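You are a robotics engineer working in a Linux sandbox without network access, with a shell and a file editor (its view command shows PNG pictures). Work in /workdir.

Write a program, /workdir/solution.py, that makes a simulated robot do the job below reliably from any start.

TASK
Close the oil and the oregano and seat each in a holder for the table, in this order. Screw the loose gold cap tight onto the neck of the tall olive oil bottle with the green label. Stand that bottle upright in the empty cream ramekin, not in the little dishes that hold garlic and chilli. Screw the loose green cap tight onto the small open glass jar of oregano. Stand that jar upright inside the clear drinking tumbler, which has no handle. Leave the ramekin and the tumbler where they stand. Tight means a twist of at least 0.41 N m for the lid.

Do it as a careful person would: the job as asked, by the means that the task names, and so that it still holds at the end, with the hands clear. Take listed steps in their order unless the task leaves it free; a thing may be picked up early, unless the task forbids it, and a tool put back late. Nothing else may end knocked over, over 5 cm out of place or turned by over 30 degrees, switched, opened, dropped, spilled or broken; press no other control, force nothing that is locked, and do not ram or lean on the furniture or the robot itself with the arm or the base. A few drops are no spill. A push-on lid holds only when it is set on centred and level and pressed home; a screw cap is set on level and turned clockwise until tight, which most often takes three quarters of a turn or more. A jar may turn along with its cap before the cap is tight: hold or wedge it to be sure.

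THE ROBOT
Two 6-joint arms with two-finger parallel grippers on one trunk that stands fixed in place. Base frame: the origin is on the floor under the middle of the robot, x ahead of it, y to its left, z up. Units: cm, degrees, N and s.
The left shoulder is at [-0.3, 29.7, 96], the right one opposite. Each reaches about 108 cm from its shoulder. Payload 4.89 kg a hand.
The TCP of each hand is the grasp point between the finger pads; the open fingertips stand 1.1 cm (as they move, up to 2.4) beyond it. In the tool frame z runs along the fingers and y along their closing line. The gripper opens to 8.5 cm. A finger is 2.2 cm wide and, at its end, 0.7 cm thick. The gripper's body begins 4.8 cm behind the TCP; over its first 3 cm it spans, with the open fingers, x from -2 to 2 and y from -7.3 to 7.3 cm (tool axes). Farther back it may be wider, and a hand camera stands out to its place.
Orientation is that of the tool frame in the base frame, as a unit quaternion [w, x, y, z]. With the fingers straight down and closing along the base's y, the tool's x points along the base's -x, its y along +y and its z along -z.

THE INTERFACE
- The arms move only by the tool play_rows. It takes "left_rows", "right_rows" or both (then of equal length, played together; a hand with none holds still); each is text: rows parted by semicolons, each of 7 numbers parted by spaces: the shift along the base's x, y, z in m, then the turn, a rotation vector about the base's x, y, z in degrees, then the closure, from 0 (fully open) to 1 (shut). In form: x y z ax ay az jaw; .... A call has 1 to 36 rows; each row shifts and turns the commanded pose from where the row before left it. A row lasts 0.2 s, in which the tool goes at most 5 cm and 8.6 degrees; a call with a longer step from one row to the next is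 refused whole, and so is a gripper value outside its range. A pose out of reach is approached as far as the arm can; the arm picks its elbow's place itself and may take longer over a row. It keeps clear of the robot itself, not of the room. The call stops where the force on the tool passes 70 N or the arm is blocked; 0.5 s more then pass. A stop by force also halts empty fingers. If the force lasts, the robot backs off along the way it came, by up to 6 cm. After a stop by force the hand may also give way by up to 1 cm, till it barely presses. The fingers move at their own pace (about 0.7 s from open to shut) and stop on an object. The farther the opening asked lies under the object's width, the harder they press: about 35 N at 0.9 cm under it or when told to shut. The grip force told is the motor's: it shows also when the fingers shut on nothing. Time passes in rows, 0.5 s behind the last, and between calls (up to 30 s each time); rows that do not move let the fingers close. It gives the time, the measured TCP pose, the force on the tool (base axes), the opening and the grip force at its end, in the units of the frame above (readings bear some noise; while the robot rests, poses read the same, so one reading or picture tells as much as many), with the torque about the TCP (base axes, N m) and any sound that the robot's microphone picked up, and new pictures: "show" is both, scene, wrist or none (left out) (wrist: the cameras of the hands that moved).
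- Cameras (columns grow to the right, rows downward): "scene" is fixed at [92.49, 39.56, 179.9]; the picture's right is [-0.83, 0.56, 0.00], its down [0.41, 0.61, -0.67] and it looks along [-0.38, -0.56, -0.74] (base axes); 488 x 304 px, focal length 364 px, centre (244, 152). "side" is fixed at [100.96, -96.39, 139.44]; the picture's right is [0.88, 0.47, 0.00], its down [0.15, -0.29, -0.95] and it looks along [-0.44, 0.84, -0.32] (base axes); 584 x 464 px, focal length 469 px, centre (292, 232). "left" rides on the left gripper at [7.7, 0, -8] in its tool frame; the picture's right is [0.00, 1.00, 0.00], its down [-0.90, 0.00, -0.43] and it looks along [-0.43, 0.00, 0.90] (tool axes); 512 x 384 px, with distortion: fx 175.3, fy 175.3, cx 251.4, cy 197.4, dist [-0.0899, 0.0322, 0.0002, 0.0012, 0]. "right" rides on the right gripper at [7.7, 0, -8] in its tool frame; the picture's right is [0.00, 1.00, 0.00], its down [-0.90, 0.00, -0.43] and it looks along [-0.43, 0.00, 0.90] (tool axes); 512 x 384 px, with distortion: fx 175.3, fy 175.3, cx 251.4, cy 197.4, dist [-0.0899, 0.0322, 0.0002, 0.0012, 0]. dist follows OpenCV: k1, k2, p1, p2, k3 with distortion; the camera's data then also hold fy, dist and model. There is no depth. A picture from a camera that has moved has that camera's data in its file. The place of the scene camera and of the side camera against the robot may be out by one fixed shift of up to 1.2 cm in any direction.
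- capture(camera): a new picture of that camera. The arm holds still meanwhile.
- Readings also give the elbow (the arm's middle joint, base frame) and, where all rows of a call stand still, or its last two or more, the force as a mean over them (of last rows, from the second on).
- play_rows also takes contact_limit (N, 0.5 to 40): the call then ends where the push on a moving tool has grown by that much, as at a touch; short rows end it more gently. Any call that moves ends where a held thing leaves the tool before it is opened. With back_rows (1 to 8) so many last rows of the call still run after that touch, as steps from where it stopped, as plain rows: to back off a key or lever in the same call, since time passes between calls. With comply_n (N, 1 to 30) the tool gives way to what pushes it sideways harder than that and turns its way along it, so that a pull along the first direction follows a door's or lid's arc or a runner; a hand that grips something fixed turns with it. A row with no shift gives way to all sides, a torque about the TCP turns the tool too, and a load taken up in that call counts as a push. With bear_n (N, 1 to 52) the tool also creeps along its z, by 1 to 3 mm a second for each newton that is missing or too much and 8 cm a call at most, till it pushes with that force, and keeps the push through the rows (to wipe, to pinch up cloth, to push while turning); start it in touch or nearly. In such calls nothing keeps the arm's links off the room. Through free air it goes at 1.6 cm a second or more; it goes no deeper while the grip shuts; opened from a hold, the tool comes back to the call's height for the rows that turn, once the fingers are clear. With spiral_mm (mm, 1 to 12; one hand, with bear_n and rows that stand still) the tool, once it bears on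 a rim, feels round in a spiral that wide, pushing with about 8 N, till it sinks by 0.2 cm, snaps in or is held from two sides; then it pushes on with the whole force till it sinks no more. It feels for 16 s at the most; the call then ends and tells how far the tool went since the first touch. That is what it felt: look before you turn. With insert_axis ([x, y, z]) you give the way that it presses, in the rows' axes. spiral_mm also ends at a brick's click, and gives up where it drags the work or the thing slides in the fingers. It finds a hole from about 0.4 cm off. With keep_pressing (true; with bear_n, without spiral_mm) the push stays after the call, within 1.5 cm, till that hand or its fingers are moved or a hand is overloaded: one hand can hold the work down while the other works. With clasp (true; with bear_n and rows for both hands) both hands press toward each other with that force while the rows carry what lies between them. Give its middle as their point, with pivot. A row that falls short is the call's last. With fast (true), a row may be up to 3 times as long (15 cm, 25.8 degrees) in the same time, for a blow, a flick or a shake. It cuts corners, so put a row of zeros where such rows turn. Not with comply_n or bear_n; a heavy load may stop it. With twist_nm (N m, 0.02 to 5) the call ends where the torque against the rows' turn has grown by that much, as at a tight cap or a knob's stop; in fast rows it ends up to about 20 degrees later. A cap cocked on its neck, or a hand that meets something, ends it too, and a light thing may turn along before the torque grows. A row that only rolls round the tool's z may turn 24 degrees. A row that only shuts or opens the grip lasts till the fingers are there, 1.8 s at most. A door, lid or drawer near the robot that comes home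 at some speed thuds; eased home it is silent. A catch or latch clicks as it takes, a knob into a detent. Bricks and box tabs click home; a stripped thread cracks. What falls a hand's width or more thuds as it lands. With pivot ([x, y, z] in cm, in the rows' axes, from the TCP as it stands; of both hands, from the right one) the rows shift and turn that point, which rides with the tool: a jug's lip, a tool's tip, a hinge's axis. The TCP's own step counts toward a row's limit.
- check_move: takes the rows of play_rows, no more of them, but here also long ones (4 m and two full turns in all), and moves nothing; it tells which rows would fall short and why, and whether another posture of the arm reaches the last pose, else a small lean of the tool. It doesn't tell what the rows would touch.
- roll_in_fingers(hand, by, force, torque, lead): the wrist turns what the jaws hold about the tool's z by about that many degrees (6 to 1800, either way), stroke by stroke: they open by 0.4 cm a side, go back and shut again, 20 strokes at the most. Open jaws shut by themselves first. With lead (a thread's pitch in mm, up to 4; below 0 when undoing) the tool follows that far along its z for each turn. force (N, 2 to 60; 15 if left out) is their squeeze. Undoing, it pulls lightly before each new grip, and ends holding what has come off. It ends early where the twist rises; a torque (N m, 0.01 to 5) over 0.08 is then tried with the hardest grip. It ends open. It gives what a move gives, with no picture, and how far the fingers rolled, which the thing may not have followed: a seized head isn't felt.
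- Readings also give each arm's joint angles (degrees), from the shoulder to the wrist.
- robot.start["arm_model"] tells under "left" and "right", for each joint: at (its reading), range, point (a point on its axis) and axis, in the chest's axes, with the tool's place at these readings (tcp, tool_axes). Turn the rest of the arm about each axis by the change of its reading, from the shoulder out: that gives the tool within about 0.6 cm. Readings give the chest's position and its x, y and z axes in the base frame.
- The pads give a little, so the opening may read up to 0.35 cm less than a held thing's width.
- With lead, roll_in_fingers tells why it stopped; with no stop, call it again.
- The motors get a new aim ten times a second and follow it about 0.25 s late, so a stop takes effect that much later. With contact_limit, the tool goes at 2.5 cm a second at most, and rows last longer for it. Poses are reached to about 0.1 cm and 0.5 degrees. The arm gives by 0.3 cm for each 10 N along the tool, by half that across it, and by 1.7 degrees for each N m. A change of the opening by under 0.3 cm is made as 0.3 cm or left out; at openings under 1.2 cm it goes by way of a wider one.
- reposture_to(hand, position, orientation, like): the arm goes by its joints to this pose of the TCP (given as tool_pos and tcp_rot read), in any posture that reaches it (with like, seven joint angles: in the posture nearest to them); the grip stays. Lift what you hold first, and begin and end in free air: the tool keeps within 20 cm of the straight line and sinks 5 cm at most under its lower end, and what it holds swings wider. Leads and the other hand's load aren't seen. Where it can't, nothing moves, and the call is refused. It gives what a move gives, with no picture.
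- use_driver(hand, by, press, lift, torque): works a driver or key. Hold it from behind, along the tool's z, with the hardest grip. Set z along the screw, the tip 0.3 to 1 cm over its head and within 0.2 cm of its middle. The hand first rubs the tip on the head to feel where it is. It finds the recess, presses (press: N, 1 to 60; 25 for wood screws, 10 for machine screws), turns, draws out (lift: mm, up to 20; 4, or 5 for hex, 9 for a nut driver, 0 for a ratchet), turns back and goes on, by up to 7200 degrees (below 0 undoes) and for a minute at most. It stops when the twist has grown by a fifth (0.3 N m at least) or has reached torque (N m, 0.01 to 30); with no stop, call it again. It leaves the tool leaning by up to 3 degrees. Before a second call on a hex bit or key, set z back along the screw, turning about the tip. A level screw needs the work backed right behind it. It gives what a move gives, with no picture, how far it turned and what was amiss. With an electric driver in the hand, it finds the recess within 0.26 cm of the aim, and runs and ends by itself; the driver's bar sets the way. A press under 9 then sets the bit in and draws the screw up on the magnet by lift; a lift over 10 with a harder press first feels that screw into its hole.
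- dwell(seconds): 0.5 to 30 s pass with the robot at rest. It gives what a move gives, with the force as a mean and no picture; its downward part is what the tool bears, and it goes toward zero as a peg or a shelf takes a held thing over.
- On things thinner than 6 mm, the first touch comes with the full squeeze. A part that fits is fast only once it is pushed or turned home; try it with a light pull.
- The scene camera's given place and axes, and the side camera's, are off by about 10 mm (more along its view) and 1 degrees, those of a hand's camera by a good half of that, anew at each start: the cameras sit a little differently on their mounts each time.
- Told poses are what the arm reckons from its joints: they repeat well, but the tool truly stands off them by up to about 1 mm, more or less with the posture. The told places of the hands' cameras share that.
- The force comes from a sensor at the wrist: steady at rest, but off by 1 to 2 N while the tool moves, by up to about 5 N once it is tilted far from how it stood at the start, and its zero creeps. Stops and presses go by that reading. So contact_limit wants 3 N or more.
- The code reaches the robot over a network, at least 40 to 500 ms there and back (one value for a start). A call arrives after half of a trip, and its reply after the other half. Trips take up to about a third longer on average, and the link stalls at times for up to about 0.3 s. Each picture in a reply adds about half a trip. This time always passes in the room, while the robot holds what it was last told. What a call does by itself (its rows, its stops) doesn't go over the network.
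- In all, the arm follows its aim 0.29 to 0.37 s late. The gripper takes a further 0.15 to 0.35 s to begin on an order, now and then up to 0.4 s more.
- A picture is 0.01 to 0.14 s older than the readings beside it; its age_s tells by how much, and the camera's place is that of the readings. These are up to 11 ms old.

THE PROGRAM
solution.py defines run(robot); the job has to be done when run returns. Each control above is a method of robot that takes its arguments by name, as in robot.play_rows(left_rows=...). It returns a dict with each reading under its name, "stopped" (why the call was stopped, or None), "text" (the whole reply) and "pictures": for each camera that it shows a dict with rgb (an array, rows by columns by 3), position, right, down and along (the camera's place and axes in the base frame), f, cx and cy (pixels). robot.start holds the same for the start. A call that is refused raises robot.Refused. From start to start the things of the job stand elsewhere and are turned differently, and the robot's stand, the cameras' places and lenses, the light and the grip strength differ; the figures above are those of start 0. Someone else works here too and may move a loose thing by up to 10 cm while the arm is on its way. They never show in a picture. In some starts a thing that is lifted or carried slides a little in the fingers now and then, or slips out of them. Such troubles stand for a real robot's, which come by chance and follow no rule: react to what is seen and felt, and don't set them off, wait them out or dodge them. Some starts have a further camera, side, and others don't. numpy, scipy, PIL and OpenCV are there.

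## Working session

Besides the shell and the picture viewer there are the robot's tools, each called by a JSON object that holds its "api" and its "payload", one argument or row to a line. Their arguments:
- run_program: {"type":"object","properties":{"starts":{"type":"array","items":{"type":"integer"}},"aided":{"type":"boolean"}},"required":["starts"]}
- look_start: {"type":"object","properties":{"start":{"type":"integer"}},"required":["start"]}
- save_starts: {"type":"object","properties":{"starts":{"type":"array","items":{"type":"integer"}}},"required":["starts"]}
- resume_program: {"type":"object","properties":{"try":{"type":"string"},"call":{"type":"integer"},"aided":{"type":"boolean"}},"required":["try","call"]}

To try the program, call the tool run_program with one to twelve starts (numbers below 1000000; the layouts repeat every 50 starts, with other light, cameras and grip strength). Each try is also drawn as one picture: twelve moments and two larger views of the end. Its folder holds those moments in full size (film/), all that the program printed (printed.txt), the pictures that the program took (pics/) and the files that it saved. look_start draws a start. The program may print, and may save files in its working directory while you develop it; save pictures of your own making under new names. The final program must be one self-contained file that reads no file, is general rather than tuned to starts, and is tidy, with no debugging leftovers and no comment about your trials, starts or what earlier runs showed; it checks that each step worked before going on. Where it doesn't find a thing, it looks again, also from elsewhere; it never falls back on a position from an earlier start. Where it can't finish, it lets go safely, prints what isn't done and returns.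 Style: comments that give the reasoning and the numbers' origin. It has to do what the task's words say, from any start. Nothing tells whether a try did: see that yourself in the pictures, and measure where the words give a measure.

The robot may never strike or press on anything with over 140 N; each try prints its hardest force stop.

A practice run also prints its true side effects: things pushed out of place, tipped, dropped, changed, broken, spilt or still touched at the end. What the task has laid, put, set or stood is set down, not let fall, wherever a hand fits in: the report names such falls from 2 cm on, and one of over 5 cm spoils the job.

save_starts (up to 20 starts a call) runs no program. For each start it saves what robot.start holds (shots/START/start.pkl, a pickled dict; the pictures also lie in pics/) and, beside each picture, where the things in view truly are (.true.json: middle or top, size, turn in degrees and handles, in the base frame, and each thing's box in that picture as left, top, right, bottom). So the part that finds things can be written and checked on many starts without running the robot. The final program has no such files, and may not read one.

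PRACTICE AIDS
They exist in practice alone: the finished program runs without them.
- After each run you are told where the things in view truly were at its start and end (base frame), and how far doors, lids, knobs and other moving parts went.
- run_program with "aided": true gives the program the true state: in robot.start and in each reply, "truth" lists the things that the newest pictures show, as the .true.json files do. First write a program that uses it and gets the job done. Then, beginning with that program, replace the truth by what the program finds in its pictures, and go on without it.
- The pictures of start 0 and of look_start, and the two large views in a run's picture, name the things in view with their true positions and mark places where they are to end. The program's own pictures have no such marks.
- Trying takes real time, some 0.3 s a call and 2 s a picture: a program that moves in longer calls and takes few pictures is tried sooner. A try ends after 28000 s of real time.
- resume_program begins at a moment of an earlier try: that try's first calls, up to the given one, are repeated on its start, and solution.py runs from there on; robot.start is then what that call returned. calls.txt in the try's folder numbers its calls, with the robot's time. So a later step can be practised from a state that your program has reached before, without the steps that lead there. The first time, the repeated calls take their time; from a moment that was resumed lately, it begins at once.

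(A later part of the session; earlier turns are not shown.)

{"api": "run_program", "payload": {
  "starts": [5,14,17,21,24,30,32,13,15,16],
  "aided": true
}}

```text
start 5: the program ran to its end; ended at 488 s after 204 calls; force stops 0; side effects: none; picture: runs/019_start5/film.png
truly, at the start (base frame, cm): olive oil bottle middle [75.6, -7.4, 105.8], turned 51.0 degrees; ramekin middle [72.9, 24.4, 93.7], turned 55.0 degrees; spice jar middle [74.1, -23.7, 96.4], turned 53.0 degrees; tumbler middle [77.0, -33.4, 96.0], turned -13.0 degrees
truly, at the end (base frame, cm): olive oil bottle middle [73.0, 24.3, 106.6], turned 85.0 degrees; ramekin middle [72.9, 24.4, 93.7], turned 55.0 degrees; spice jar middle [76.8, -33.1, 97.6], turned 21.0 degrees; tumbler middle [77.0, -33.4, 96.0], turned -13.0 degrees; lid middle [73.0, 24.3, 120.4], turned -21.0 degrees; lid middle [76.8, -33.1, 102.0], turned 67.0 degrees
truly, parts that move: back left burner knob turns from 0 (shut) to 165 (open) degrees: 0 at the start, 0 to 0 on the way, 0 at the end; top drawer slides from 0 (shut) to 575 (open) mm: 0 at the start, 0 to 0 on the way, 0 at the end; second drawer slides from 0 (shut) to 575 (open) mm: 0 at the start, 0 to 0 on the way, 0 at the end
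Both are closed and stand in their holders.

start 14: the program ran to its end; ended at 538 s after 204 calls; force stops 0; side effects: none; picture: runs/019_start14/film.png
truly, at the start (base frame, cm): olive oil bottle middle [63.8, 14.0, 105.8], turned 9.0 degrees; ramekin middle [66.7, 34.5, 93.7], turned -117.0 degrees; spice jar middle [84.9, -18.3, 96.4], turned 144.0 degrees; tumbler middle [79.6, -28.5, 96.0], turned 91.0 degrees
truly, at the end (base frame, cm): olive oil bottle middle [66.6, 34.5, 106.6], turned 0.0 degrees; ramekin middle [66.6, 34.5, 93.7], turned -117.0 degrees; spice jar middle [79.3, -28.5, 97.6], turned 122.0 degrees; tumbler middle [79.6, -28.5, 96.0], turned 91.0 degrees; lid middle [66.6, 34.5, 120.3], turned 43.0 degrees; lid middle [79.3, -28.5, 102.0], turned -127.0 degrees
truly, parts that move: back left burner knob turns from 0 (shut) to 165 (open) degrees: 0 at the start, 0 to 0 on the way, 0 at the end; top drawer slides from 0 (shut) to 575 (open) mm: 0 at the start, 0 to 0 on the way, 0 at the end; second drawer slides from 0 (shut) to 575 (open) mm: 0 at the start, 0 to 0 on the way, 0 at the end; front left burner knob turns from 0 (shut) to 165 (open) degrees: 0 at the start, 0 to 0 on the way, 0 at the end
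Both are closed and stand in their holders.

start 17: the program ran to its end; ended at 927 s after 424 calls; force stops 1, the hardest at 72 N; side effects: spice jar tipped; picture: runs/019_start17/film.png
truly, at the start (base frame, cm): olive oil bottle middle [59.8, -2.9, 105.8], turned 174.0 degrees; ramekin middle [64.6, 44.0, 93.7], turned 172.0 degrees; spice jar middle [80.9, -17.9, 96.4], turned 110.0 degrees; tumbler middle [60.8, -37.0, 96.0], turned -39.0 degrees
truly, at the end (base frame, cm): olive oil bottle middle [64.5, 44.0, 106.6], turned -168.0 degrees; ramekin middle [64.6, 44.0, 93.7], turned 172.0 degrees; spice jar middle [80.3, -26.1, 93.6], turned -169.0 degrees; tumbler middle [60.8, -37.0, 96.0], turned -39.0 degrees; lid middle [64.5, 44.0, 120.3], turned 55.0 degrees
truly, parts that move: kitchen scale tare button slides from 0 (shut) to 2 (open) mm: -0 at the start, -0 to -0 on the way, -0 at the end; back left burner knob turns from 0 (shut) to 165 (open) degrees: 0 at the start, 0 to 0 on the way, 0 at the end; top drawer slides from 0 (shut) to 575 (open) mm: 0 at the start, 0 to 0 on the way, 0 at the end; second drawer slides from 0 (shut) to 575 (open) mm: 0 at the start, 0 to 0 on the way, 0 at the end; front left burner knob turns from 0 (shut) to 165 (open) degrees: 0 at the start, 0 to 0 on the way, 0 at the end; oven knob turns from 0 (shut) to 265 (open) degrees: 0 at the start, 0 to 0 on the way, 0 at the end
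Trouble in screwing the green cap onto the jar: the right hand fell short.
Trouble in screwing the green cap onto the jar: the right hand was stopped: stopped in row 1 (left hand): the held thing left the tool; the commanded pose is now the measured one.
Trouble in screwing the green cap onto the jar: the jar is not found.
Trouble in screwing the green cap onto the jar: the jar is not found.
Trouble in screwing the green cap onto the jar: the jar is not found.
Trouble in screwing the green cap onto the jar: the jar is not found.
Not done: screwing the green cap onto the jar; standing the jar in the tumbler

start 21: the program ran to its end; ended at 584 s after 219 calls; force stops 0; side effects: none; picture: runs/019_start21/film.png
truly, at the start (base frame, cm): olive oil bottle middle [86.9, 16.0, 105.8], turned 79.0 degrees; ramekin middle [80.1, 30.5, 93.7], turned -148.0 degrees; spice jar middle [81.1, -3.0, 96.4], turned -121.0 degrees; tumbler middle [86.7, -25.0, 96.0], turned -16.0 degrees
truly, at the end (base frame, cm): olive oil bottle middle [80.0, 30.5, 106.6], turned 91.0 degrees; ramekin middle [80.1, 30.5, 93.7], turned -148.0 degrees; spice jar middle [86.6, -24.8, 97.6], turned -134.0 degrees; tumbler middle [86.7, -25.0, 96.0], turned -16.0 degrees; lid middle [80.0, 30.5, 120.3], turned 21.0 degrees
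truly, parts that move: back left burner knob turns from 0 (shut) to 165 (open) degrees: 0 at the start, 0 to 0 on the way, 0 at the end; top drawer slides from 0 (shut) to 575 (open) mm: 0 at the start, 0 to 0 on the way, 0 at the end; second drawer slides from 0 (shut) to 575 (open) mm: 0 at the start, 0 to 0 on the way, 0 at the end; front left burner knob turns from 0 (shut) to 165 (open) degrees: 0 at the start, 0 to 0 on the way, 0 at the end
Both are closed and stand in their holders.

start 24: the program ran to its end; ended at 584 s after 220 calls; force stops 0; side effects: none; picture: runs/019_start24/film.png
truly, at the start (base frame, cm): olive oil bottle middle [75.5, -6.4, 105.8], turned -9.0 degrees; ramekin middle [79.8, 33.4, 93.7], turned 18.0 degrees; spice jar middle [94.8, -24.8, 96.4], turned 100.0 degrees; tumbler middle [86.8, -12.0, 96.0], turned -22.0 degrees
truly, at the end (base frame, cm): olive oil bottle middle [79.8, 33.5, 106.6], turned 5.0 degrees; ramekin middle [79.8, 33.5, 93.7], turned 19.0 degrees; spice jar middle [86.7, -11.9, 97.6], turned 74.0 degrees; tumbler middle [86.8, -12.0, 96.0], turned -22.0 degrees; lid middle [79.8, 33.5, 120.4], turned 79.0 degrees
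truly, parts that move: top drawer slides from 0 (shut) to 575 (open) mm: 0 at the start, 0 to 0 on the way, 0 at the end; second drawer slides from 0 (shut) to 575 (open) mm: 0 at the start, 0 to 0 on the way, 0 at the end; kitchen scale tare button slides from 0 (shut) to 2 (open) mm: -0 at the start, -0 to -0 on the way, -0 at the end; back left burner knob turns from 0 (shut) to 165 (open) degrees: 0 at the start, 0 to 0 on the way, 0 at the end
Both are closed and stand in their holders.

start 30: the program ran to its end; ended at 807 s after 273 calls; force stops 0; side effects: none; picture: runs/019_start30/film.png
truly, at the start (base frame, cm): olive oil bottle middle [76.3, 6.0, 105.8], turned -43.0 degrees; ramekin middle [73.5, 17.9, 93.7], turned 16.0 degrees; spice jar middle [93.2, -19.9, 96.4], turned 101.0 degrees; tumbler middle [70.7, -20.8, 96.0], turned -145.0 degrees
truly, at the end (base frame, cm): olive oil bottle middle [73.4, 17.9, 106.6], turned -11.0 degrees; ramekin middle [73.4, 17.8, 93.7], turned 16.0 degrees; spice jar middle [70.7, -20.9, 97.6], turned 80.0 degrees; tumbler middle [70.7, -20.8, 96.0], turned -145.0 degrees; lid middle [73.4, 17.9, 120.3], turned 11.0 degrees; lid middle [70.7, -20.9, 102.0], turned 118.0 degrees
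truly, parts that move: back left burner knob turns from 0 (shut) to 165 (open) degrees: 0 at the start, 0 to 0 on the way, 0 at the end; front left burner knob turns from 0 (shut) to 165 (open) degrees: 0 at the start, 0 to 0 on the way, 0 at the end; oven knob turns from 0 (shut) to 265 (open) degrees: 0 at the start, 0 to 0 on the way, 0 at the end; top drawer slides from 0 (shut) to 575 (open) mm: 0 at the start, 0 to 0 on the way, 0 at the end; second drawer slides from 0 (shut) to 575 (open) mm: 0 at the start, 0 to 0 on the way, 0 at the end
Trouble in standing the bottle in the ramekin: the left hand was stopped: stopped in row 21 (left hand): the force on the tool changed by as much as was asked; the commanded pose now lies on the row's line, as far along as the tool got.
Both are closed and stand in their holders.

start 32: the program ran to its end; ended at 940 s after 414 calls; force stops 0; side effects: tumbler was pushed out of place; picture: runs/019_start32/film.png
truly, at the start (base frame, cm): olive oil bottle middle [84.0, 6.7, 105.8], turned -86.0 degrees; ramekin middle [80.8, 25.3, 93.7], turned 107.0 degrees; spice jar middle [85.6, -29.8, 96.4], turned 172.0 degrees; tumbler middle [65.1, -20.5, 96.0], turned 18.0 degrees
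truly, at the end (base frame, cm): olive oil bottle middle [80.8, 25.4, 106.6], turned -93.0 degrees; ramekin middle [80.8, 25.3, 93.7], turned 107.0 degrees; spice jar middle [61.2, -33.6, 97.6], turned 149.0 degrees; tumbler middle [61.3, -33.4, 96.0], turned 40.0 degrees; lid middle [61.2, -33.6, 102.0], turned 65.0 degrees; lid middle [80.8, 25.4, 120.3], turned 13.0 degrees
truly, parts that move: back left burner knob turns from 0 (shut) to 165 (open) degrees: 0 at the start, 0 to 0 on the way, 0 at the end; top drawer slides from 0 (shut) to 575 (open) mm: 0 at the start, 0 to 0 on the way, 0 at the end; front left burner knob turns from 0 (shut) to 165 (open) degrees: 0 at the start, 0 to 0 on the way, 0 at the end; oven knob turns from 0 (shut) to 265 (open) degrees: 0 at the start, 0 to 0 on the way, 0 at the end; second drawer slides from 0 (shut) to 575 (open) mm: 0 at the start, 0 to 0 on the way, 0 at the end; kitchen scale tare button slides from 0 (shut) to 2 (open) mm: -0 at the start, -0 to -0 on the way, -0 at the end
Trouble in screwing the gold cap onto the bottle: the left hand was stopped: stopped in row 1 (left hand): the force on the tool changed by as much as was asked; the commanded pose now lies on the row's line, as far along as the tool got.
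Trouble in screwing the gold cap onto the bottle: the left hand was stopped: stopped in row 3 (left hand): the force on the tool changed by as much as was asked; the commanded pose now lies on the row's line, as far along as the tool got.
Trouble in screwing the gold cap onto the bottle: the left hand was stopped: stopped in row 13 (left hand): the force on the tool changed by as much as was asked; the commanded pose now lies on the row's line, as far along as the tool got.
Trouble in screwing the gold cap onto the bottle: the jar is not found.
Both are closed and stand in their holders.

start 13: the program ran to its end; ended at 606 s after 223 calls; force stops 0; side effects: none; picture: runs/019_start13/film.png
truly, at the start (base frame, cm): olive oil bottle middle [66.9, 25.4, 105.8], turned -22.0 degrees; ramekin middle [74.9, 38.7, 93.7], turned 26.0 degrees; spice jar middle [62.7, -4.5, 96.4], turned -15.0 degrees; tumbler middle [69.8, -18.5, 96.0], turned -108.0 degrees
truly, at the end (base frame, cm): olive oil bottle middle [74.8, 38.7, 106.6], turned 8.0 degrees; ramekin middle [74.9, 38.7, 93.7], turned 26.0 degrees; spice jar middle [69.5, -18.4, 97.6], turned -15.0 degrees; tumbler middle [69.8, -18.5, 96.0], turned -108.0 degrees; lid middle [74.9, 38.7, 120.3], turned 33.0 degrees; lid middle [69.5, -18.4, 102.0], turned -14.0 degrees
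truly, parts that move: back left burner knob turns from 0 (shut) to 165 (open) degrees: 0 at the start, 0 to 0 on the way, 0 at the end; top drawer slides from 0 (shut) to 575 (open) mm: 0 at the start, 0 to 0 on the way, 0 at the end; front left burner knob turns from 0 (shut) to 165 (open) degrees: 0 at the start, 0 to 0 on the way, 0 at the end; second drawer slides from 0 (shut) to 575 (open) mm: 0 at the start, 0 to 0 on the way, 0 at the end; kitchen scale tare button slides from 0 (shut) to 2 (open) mm: -0 at the start, -0 to -0 on the way, -0 at the end
Trouble in standing the bottle in the ramekin: the bottle is not seen upright in the ramekin.
Both are closed and stand in their holders.

start 15: the program ran to its end; ended at 681 s after 240 calls; force stops 0; side effects: none; picture: runs/019_start15/film.png
truly, at the start (base frame, cm): olive oil bottle middle [82.8, -2.3, 105.8], turned 26.0 degrees; ramekin middle [79.5, 40.9, 93.7], turned -108.0 degrees; spice jar middle [78.1, -15.2, 96.4], turned 19.0 degrees; tumbler middle [77.4, -36.4, 96.0], turned -146.0 degrees
truly, at the end (base frame, cm): olive oil bottle middle [79.4, 40.7, 106.6], turned 91.0 degrees; ramekin middle [79.5, 40.8, 93.7], turned -108.0 degrees; spice jar middle [77.0, -36.6, 97.6], turned -14.0 degrees; tumbler middle [77.4, -36.4, 96.0], turned -146.0 degrees; lid middle [79.4, 40.7, 120.3], turned 33.0 degrees; lid middle [77.0, -36.6, 102.0], turned 72.0 degrees
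truly, parts that move: back left burner knob turns from 0 (shut) to 165 (open) degrees: 0 at the start, 0 to 0 on the way, 0 at the end; top drawer slides from 0 (shut) to 575 (open) mm: 0 at the start, 0 to 0 on the way, 0 at the end; second drawer slides from 0 (shut) to 575 (open) mm: 0 at the start, 0 to 0 on the way, 0 at the end; kitchen scale tare button slides from 0 (shut) to 2 (open) mm: -0 at the start, -0 to -0 on the way, -0 at the end
Trouble in standing the bottle in the ramekin: the left hand was stopped: stopped in row 30 (left hand): the force on the tool changed by as much as was asked; the commanded pose now lies on the row's line, as far along as the tool got.
Both are closed and stand in their holders.

start 16: the program ran to its end; ended at 520 s after 193 calls; force stops 0; side effects: none; picture: runs/019_start16/film.png
truly, at the start (base frame, cm): olive oil bottle middle [66.9, 14.0, 105.8], turned 16.0 degrees; ramekin middle [74.2, 36.2, 93.7], turned -6.0 degrees; spice jar middle [79.3, -14.2, 96.4], turned 144.0 degrees; tumbler middle [60.4, -41.7, 96.0], turned 142.0 degrees
truly, at the end (base frame, cm): olive oil bottle middle [74.2, 36.2, 106.6], turned -1.0 degrees; ramekin middle [74.2, 36.2, 93.7], turned -6.0 degrees; spice jar middle [60.5, -41.7, 97.6], turned 137.0 degrees; tumbler middle [60.4, -41.7, 96.0], turned 142.0 degrees; lid middle [74.2, 36.2, 120.4], turned 24.0 degrees; lid middle [60.5, -41.7, 102.0], turned 109.0 degrees
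truly, parts that move: kitchen scale tare button slides from 0 (shut) to 2 (open) mm: -0 at the start, -0 to -0 on the way, -0 at the end; top drawer slides from 0 (shut) to 575 (open) mm: 0 at the start, 0 to 0 on the way, 0 at the end; second drawer slides from 0 (shut) to 575 (open) mm: 0 at the start, 0 to 0 on the way, 0 at the end; back left burner knob turns from 0 (shut) to 165 (open) degrees: 0 at the start, 0 to 0 on the way, 0 at the end; front left burner knob turns from 0 (shut) to 165 (open) degrees: 0 at the start, 0 to 0 on the way, 0 at the end
Both are closed and stand in their holders.
```

```bash
cd /workdir && grep -a -n "" runs/019_start17/log.txt | cut -c1-210 | sed -n '/check_stands bottle/,$p' | head -60
```

```text
55: 332.3 > check_stands bottle ramekin (call 113)
56: 337.1     confirm bottle [27] score 0.67 True [64.62 43.92 92.2 ] err [ 0.12 -0.08  0.  ] tilt 0.0/0 yaw 4  
57: 337.1     sees_round ramekin [26, 27] score 0.83 True [64.48 43.86 91.4 ] err [-0.12 -0.14  0.  ] tilt 0.0/0  
58: 346.9     candidates jar [28, 29] 0.63 0.63 [ 80.9 -18. ] | 0.24 0.24 [ 84.1 -14.7] err [-0.02 -0.1   0.  ] tilt 0.0/0
59: 346.9 > take green cap [ 80.87 -18.   101.4 ] (call 122)
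60: 355.2     candidates green cap [30, 31] 0.89 0.89 [ 65.  -10.2] | -0.04 0.23 [ 51.3 -18.8] err [ 0.   -0.19  0.  ] tilt 0.0/0
61: 358.0     confirm green cap [32] score 0.91 True [ 65.01 -10.16  91.4 ] err [ 0.01 -0.16  0.  ] tilt 0.0/0  
62: 367.6     shut_on green cap  [ 64.98 -10.11  91.4 ] err [-0.02 -0.01  0.  ] tilt 0.0/0 gap 3.92 
63: 376.6     carry green cap  [ 58.33 -19.07  92.3 ] err [-0.07 -0.07  0.  ] tilt 0.0/0 gap 3.92 F [-0.1, 0.0, 0.2] T [-0.01, -0.04, 0.0]
64: 378.3     lower green cap 0.0 [ 58.31 -19.07  91.4 ] err [-0.09 -0.07  0.  ] tilt 0.0/0 gap 3.92 F [-0.2, -0.3, 1.3] T [0.07, -0.07, -0.01]
65: 378.3 > take jar (call 136)
66: 384.5     confirm jar [33] score 0.52 True [ 80.89 -17.98  91.4 ] err [-0.01 -0.08  0.  ] tilt 0.0/0  
67: 387.2     confirm jar [34] score 0.49 True [ 80.87 -17.96  91.4 ] err [-0.03 -0.06  0.  ] tilt 0.0/0  
68: 397.4     shut_on jar  [ 80.84 -18.02  91.4 ] err [-0.06 -0.12  0.  ] tilt 0.0/0 gap 4.15 
69: 397.4 > seat green cap jar (call 145)
70: 405.9     carry green cap  [ 80.95 -18.02 103.34] err [-0.05 -0.01 -0.36] tilt 0.3/2 gap 3.89 F [-0.7, -0.8, -0.1] T [0.11, -0.11, -0.01]
71: 410.7     lower green cap -0.3700498375428509 [ 80.84 -18.    99.93] err [-0.06 -0.   -0.37] tilt 0.1/1 gap 3.89 F [-0.5, -0.2, 1.0] T [0.03, -0.12, 0.01]
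72: 412.3        side force [-1.4, -2.7, -0.6]
73: 413.9        side force [1.8, 2.1, -0.7]
74: 415.7        side force [0.1, 0.2, -0.4]
75: 415.7     caught True
76: 415.7     insert green cap  [ 80.84 -18.06 100.07] err [-0.06 -0.06 -0.33] tilt 0.1/1 gap 3.89 F [0.1, 0.2, -0.4] T [0.07, -0.04, 0.01]
77: 417.5 > tighten green cap jar (call 153)
78: 425.0 > roll 720 0.55 (call 157)
79: 445.2   call 158 roll_in_fingers STOP the twist at the wrist rose to the torque asked for
80: 445.2   call 158 roll_in_fingers ['fingers rolled: 243.0', 'strokes: 3']
81: 445.2     rolled (243.0, True)
82: 451.8 PRINT Trouble in screwing the green cap onto the jar: the right hand fell short.
83: 451.8 > let_go (call 161)
84: 451.8 > set_down green cap (call 161)
85: 459.9   call 162 play_rows STOP stopped in row 29 (right hand): the force on the tool passed its limit at 72 N (the readings are from after th
86: 459.9   call 162 play_rows ['stops so far: 1, the hardest at 72 N']
87: 460.9   call 163 play_rows STOP stopped in row 1 (left hand): the held thing left the tool; the commanded pose is now the measured one
88: 460.9   call 163 play_rows ['stops so far: 1, the hardest at 72 N']
89: 460.9 PRINT Trouble in screwing the green cap onto the jar: the right hand was stopped: stopped in row 1 (left hand): the held thing left the tool; the commanded pose is now the measured one.
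90: 460.9 > let_go (call 163)
91: 464.2   call 164 play_rows ['stops so far: 1, the hardest at 72 N']
92: 464.2 > lay jar (call 164)
93: 465.4   call 165 play_rows STOP stopped in row 3 (left hand): the force on the tool changed by as much as was asked; the commanded pose now li
94: 465.4   call 165 play_rows ['stops so far: 1, the hardest at 72 N']
95: 465.4 > release jar (call 165)
96: 467.2   !! moved green cap [80.1, -22.0, 101.0] -> [81.2, -30.6, 93.6] tilt 90 calls 165 166
97: 467.2   call 166 play_rows ['stops so far: 1, the hardest at 72 N']
98: 470.0   call 167 play_rows ['stops so far: 1, the hardest at 72 N']
99: 474.8   call 168 play_rows ['stops so far: 1, the hardest at 72 N']
100: 474.8 > survey (call 168)
101: 479.3   call 169 reposture_to ['stops so far: 1, the hardest at 72 N']
102: 481.7   call 170 play_rows ['stops so far: 1, the hardest at 72 N']
103: 484.3   call 173 play_rows ['stops so far: 1, the hardest at 72 N']
104: 487.0   call 176 play_rows ['stops so far: 1, the hardest at 72 N']
105: 490.0   call 179 play_rows ['stops so far: 1, the hardest at 72 N']
106: 494.5   call 182 play_rows ['stops so far: 1, the hardest at 72 N']
107: 498.2   call 185 play_rows ['stops so far: 1, the hardest at 72 N']
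108: 501.0   call 188 play_rows ['stops so far: 1, the hardest at 72 N']
109: 505.4   call 189 reposture_to ['stops so far: 1, the hardest at 72 N']
110: 505.4     candidates tumbler survey 0.79 0.79 [ 60.8 -37.1] | 0.28 0.28 [ 74.8 -61.3] err [ 0.04 -0.06  0.  ] tilt 0.0/0
111: 505.4     candidates jar survey 0.27 0.27 [ 58.2 -55.7] | 0.23 0.23 [ 80.  -55.5] err [-22.15 -29.6    2.8 ] tilt 0.0/90
112: 505.4     candidates green cap survey 0.29 0.36 [ 80.3 -31.4] | 0.13 0.34 [ 81.1 -23.8] err [-0.95 -0.8  -1.3 ] tilt 0.0/90 (old)
113: 512.5   call 190 play_rows ['stops so far: 1, the hardest at 72 N']
114: 515.8   call 192 play_rows ['stops so far: 1, the hardest at 72 N']
```

```bash
cd /workdir && grep -a -v "candidates \(gold\|green\|ramekin\).*survey" runs/019_start32/log.txt | cut -c1-210 | head -75
```

```text
 > survey (call 0)
  25.2     candidates bottle survey 0.66 0.66 [84.1  6.6] | 0.42 0.42 [ 62.7 -57. ] err [ 0.06 -0.1   0.  ] tilt 0.0/0 yaw -1
  25.2     candidates tumbler survey 0.66 0.66 [ 65.3 -20.5] | 0.31 0.31 [78.2 25. ] err [0.16 0.02 0.  ] tilt 0.0/0
  25.2     candidates jar survey 0.38 0.38 [ 85.6 -29.9] | 0.28 0.28 [ 62.  -55.7] err [-0.03 -0.1   0.  ] tilt 0.0/0
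  43.1     candidates jar [12, 13] 0.54 0.54 [ 85.6 -29.8] | 0.31 0.31 [ 88.8 -26.8] err [ 0.04 -0.05  0.  ] tilt 0.0/0
  47.0 > take bottle [ 75.6 -23.5  91.4] (call 25)
  56.3     candidates bottle [14, 15] 0.71 0.71 [84.   6.8] | 0.43 0.43 [85.9  8.1] err [0.01 0.08 0.  ] tilt 0.0/0 yaw -2
  59.0     confirm bottle [16] score 0.72 True [84.02  6.76 91.4 ] err [0.02 0.06 0.  ] tilt 0.0/0 yaw 0  
  69.7     shut_on bottle  [84.02  6.77 91.4 ] err [0.02 0.07 0.  ] tilt 0.0/0 yaw 0 gap 6.12 
  69.7 > set_down bottle (call 37)
  73.1   call 39 play_rows STOP stopped in row 1 (left hand): the force on the tool changed by as much as was asked; the commanded pose now li
  73.1 PRINT Trouble in screwing the gold cap onto the bottle: the left hand was stopped: stopped in row 1 (left hand): the force on the tool changed by as much as was asked; the commanded pose now lies on the 
  73.1 > let_go (call 39)
  73.1 > lay bottle (call 39)
  74.2   call 40 play_rows STOP stopped in row 3 (left hand): the force on the tool changed by as much as was asked; the commanded pose now li
  74.2 > release bottle (call 40)
  82.5 > survey (call 43)
 112.0     candidates bottle survey 0.71 0.71 [83.9  6.4] | 0.34 0.34 [ 68.4 -60.5] err [-0.02 -0.06  0.  ] tilt 0.0/0 yaw -4
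 112.0     candidates tumbler survey 0.68 0.68 [ 65.2 -20.4] | 0.40 0.40 [77.9 24.8] err [0.1  0.08 0.  ] tilt 0.0/0
 112.0     candidates jar survey 0.37 0.37 [ 85.6 -29.8] | 0.26 0.26 [ 62.1 -55.9] err [ 0.03 -0.02  0.  ] tilt 0.0/0
 130.4     candidates jar [29, 30] 0.52 0.52 [ 85.5 -29.8] | 0.30 0.30 [ 88.9 -27. ] err [-0.06 -0.05  0.  ] tilt 0.0/0
 134.2 > take bottle [ 74.3 -32.5  91.4] (call 69)
 143.8     candidates bottle [31, 32] 0.71 0.71 [83.9  6.4] | 0.48 0.48 [85.5  7.7] err [-0.01 -0.09  0.  ] tilt 0.0/0 yaw 3
 146.5     confirm bottle [33] score 0.76 True [83.8   6.56 91.4 ] err [-0.1   0.06  0.  ] tilt 0.0/0 yaw 7  
 159.1     shut_on bottle  [83.8   6.55 91.4 ] err [-0.1   0.05  0.  ] tilt 0.0/0 yaw 5 gap 6.33 
 159.1 > set_down bottle (call 82)
 163.3   call 84 play_rows STOP stopped in row 3 (left hand): the force on the tool changed by as much as was asked; the commanded pose now li
 163.3 PRINT Trouble in screwing the gold cap onto the bottle: the left hand was stopped: stopped in row 3 (left hand): the force on the tool changed by as much as was asked; the commanded pose now lies on the 
 163.3 > let_go (call 84)
 163.3 > lay bottle (call 84)
 164.3   call 85 play_rows STOP stopped in row 2 (left hand): the force on the tool changed by as much as was asked; the commanded pose now li
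 164.3 > release bottle (call 85)
 172.6 > survey (call 88)
 202.0     candidates bottle survey 0.71 0.71 [82.7  2. ] | 0.35 0.35 [80.7  0.6] err [-0.2  -0.16  0.  ] tilt 0.0/0 yaw -1
 202.0     candidates tumbler survey 0.64 0.64 [ 65.1 -20.5] | 0.43 0.43 [77.7 25.1] err [0.   0.04 0.  ] tilt 0.0/0
 202.0     candidates jar survey 0.36 0.36 [ 85.6 -29.9] | 0.29 0.29 [61.9 59.9] err [-0.01 -0.08  0.  ] tilt 0.0/0
 219.9     candidates jar [46, 47] 0.56 0.56 [ 85.6 -29.8] | 0.32 0.32 [ 88.9 -27. ] err [-0.04 -0.05  0.  ] tilt 0.0/0
 223.7 > take bottle [ 74.3 -32.5  91.4] (call 114)
 233.0     candidates bottle [48, 49] 0.70 0.70 [82.9  2.3] | 0.41 0.41 [84.7  3.6] err [-0.02  0.06  0.  ] tilt 0.0/0 yaw -0
 235.7     confirm bottle [50] score 0.75 True [82.88  2.26 91.4 ] err [-0.02  0.06  0.  ] tilt 0.0/0 yaw 1  
 247.8     shut_on bottle  [82.88  2.25 91.4 ] err [-0.02  0.05  0.  ] tilt 0.0/0 yaw 1 gap 6.12 
 247.8 > set_down bottle (call 127)
 261.7   call 129 play_rows STOP stopped in row 13 (left hand): the force on the tool changed by as much as was asked; the commanded pose now l
 261.7 PRINT Trouble in screwing the gold cap onto the bottle: the left hand was stopped: stopped in row 13 (left hand): the force on the tool changed by as much as was asked; the commanded pose now lies on the
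 261.7 > let_go (call 129)
 261.7 > lay bottle (call 129)
 262.5   call 130 play_rows STOP stopped in row 1 (left hand): the force on the tool changed by as much as was asked; the commanded pose now li
 262.5 > release bottle (call 130)
 271.8 > survey (call 133)
 301.1     candidates bottle survey 0.63 0.63 [ 76. -26.] | 0.41 0.41 [ 62.7 -57.1] err [ 0.08 -0.1   0.  ] tilt 0.0/0 yaw -1
 301.1     candidates tumbler survey 0.67 0.67 [ 65.3 -20.5] | 0.26 0.26 [ 68.2 -61.2] err [ 0.2  -0.02  0.  ] tilt 0.0/0
 301.1     candidates jar survey 0.28 0.28 [ 62.  -55.8] | 0.23 0.23 [ 61.9 -11.7] err [-23.61 -26.     0.  ] tilt 0.0/0
 318.3     candidates jar [63, 64] 0.28 0.28 [ 53.3 -63.2] | 0.28 0.28 [ 53.2 -66.9] err [-32.28 -33.44   0.  ] tilt 0.0/0
 329.2     candidates jar [65, 66, 67] 0.28 0.28 [ 57.5 -66.8] | 0.27 0.27 [ 53.8 -67.4] err [-28.09 -37.02   0.  ] tilt 0.0/0
 335.7     candidates jar [68, 69] 0.34 0.34 [ 55.  -58.3] | 0.27 0.27 [ 54.6 -53.6] err [-30.64 -28.54   0.  ] tilt 0.0/0
 343.1     candidates jar [70, 71] 0.25 0.25 [ 60.9 -16.5] | 0.23 0.23 [ 54.6 -24.8] err [-24.67  13.25   0.  ] tilt 0.0/0
 354.2     candidates jar [72, 73, 74] 0.23 0.23 [ 59.9 -23.1] | 0.18 0.18 [ 70.1 -24.1] err [-25.74   6.73   0.  ] tilt 0.0/0
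 360.9     candidates jar [75, 76] 0.26 0.26 [ 63.4 -15. ] | 0.24 0.24 [56.8 -0.4] err [-22.24  14.82   0.  ] tilt 0.0/0
 368.6     candidates jar [77, 78] 0.19 0.19 [49.  35.6] | 0.19 0.19 [62.9 42. ] err [-36.65  65.36   0.  ] tilt 0.0/0
 378.3     candidates jar [79, 80, 81] 0.14 0.14 [61.  54.8] | 0.12 0.12 [48.8 46.7] err [-24.64  84.56   0.  ] tilt 0.0/0
 384.5     candidates jar [82, 83] 0.23 0.23 [51. 32.] | 0.20 0.20 [61.5 31.3] err [-34.65  61.84   0.  ] tilt 0.0/0
 384.5 PRINT Trouble in screwing the gold cap onto the bottle: the jar is not found.
 384.5 > let_go (call 196)
 390.2 > survey (call 197)
 419.8     candidates bottle survey 0.63 0.63 [ 76. -26.] | 0.39 0.39 [ 78.  -25.2] err [ 0.08 -0.08  0.  ] tilt 0.0/0 yaw -2
 419.8     candidates tumbler survey 0.67 0.67 [ 65.2 -20.4] | 0.34 0.34 [77.9 24.7] err [0.12 0.08 0.  ] tilt 0.0/0
 419.8     candidates jar survey 0.27 0.27 [ 62.1 -55.9] | 0.26 0.26 [ 85.6 -29.8] err [-23.51 -26.06   0.  ] tilt 0.0/0
 436.5     candidates jar [96, 97] 0.27 0.27 [ 53.5 -63.2] | 0.27 0.27 [ 52.7 -57.3] err [-32.13 -33.4    0.  ] tilt 0.0/0
 447.4     candidates jar [98, 99, 100] 0.28 0.28 [ 57.6 -67. ] | 0.23 0.23 [ 54.1 -60.3] err [-27.99 -37.22   0.  ] tilt 0.0/0
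 454.2     candidates jar [101, 102] 0.34 0.34 [ 55.  -58.5] | 0.26 0.26 [ 54.8 -53.5] err [-30.6 -28.7   0. ] tilt 0.0/0
 469.6     candidates jar [103, 104] 0.47 0.47 [ 85.6 -29.8] | 0.29 0.29 [ 74.  -23.1] err [-0.04 -0.03  0.  ] tilt 0.0/0
 473.4 > take gold cap [ 75.98 -25.98 120.2 ] (call 237)
 482.2     candidates gold cap [105, 106] 0.80 0.80 [68.1  4.9] | -0.07 0.18 [57.9 12.5] err [ 0.06 -0.11  0.  ] tilt 0.0/0
 485.0     confirm gold cap [107] score 0.84 True [68.05  4.88 91.4 ] err [ 0.05 -0.12  0.  ] tilt 0.0/0  
 495.8     shut_on gold cap  [68.07  4.86 91.4 ] err [-0.03 -0.04  0.  ] tilt 0.0/0 gap 3.25 
```

```bash
cd /workdir; ls; wc -l src/*.py; cat build.sh
```

```text
__pycache__
build.sh
dev
dump.py
exp.sh
hexp.sh
lying.sh
mont.py
pics
plan_all.sh
runs
shots
solution.py
src
src_old
src_v1
src_v2
start0
v
  128 src/p1_head.py
  186 src/p2_view.py
  188 src/p3_shapes.py
  164 src/p4_arm.py
  338 src/p5_plan.py
  180 src/p6_eyes.py
  443 src/p7_job.py
 1627 total
#!/bin/bash
cd /workdir; cat src/p*.py > solution.py
[ "$1" = dev ] && cat dev/harness.py >> solution.py
python3 -m py_compile solution.py; wc -l solution.py
```

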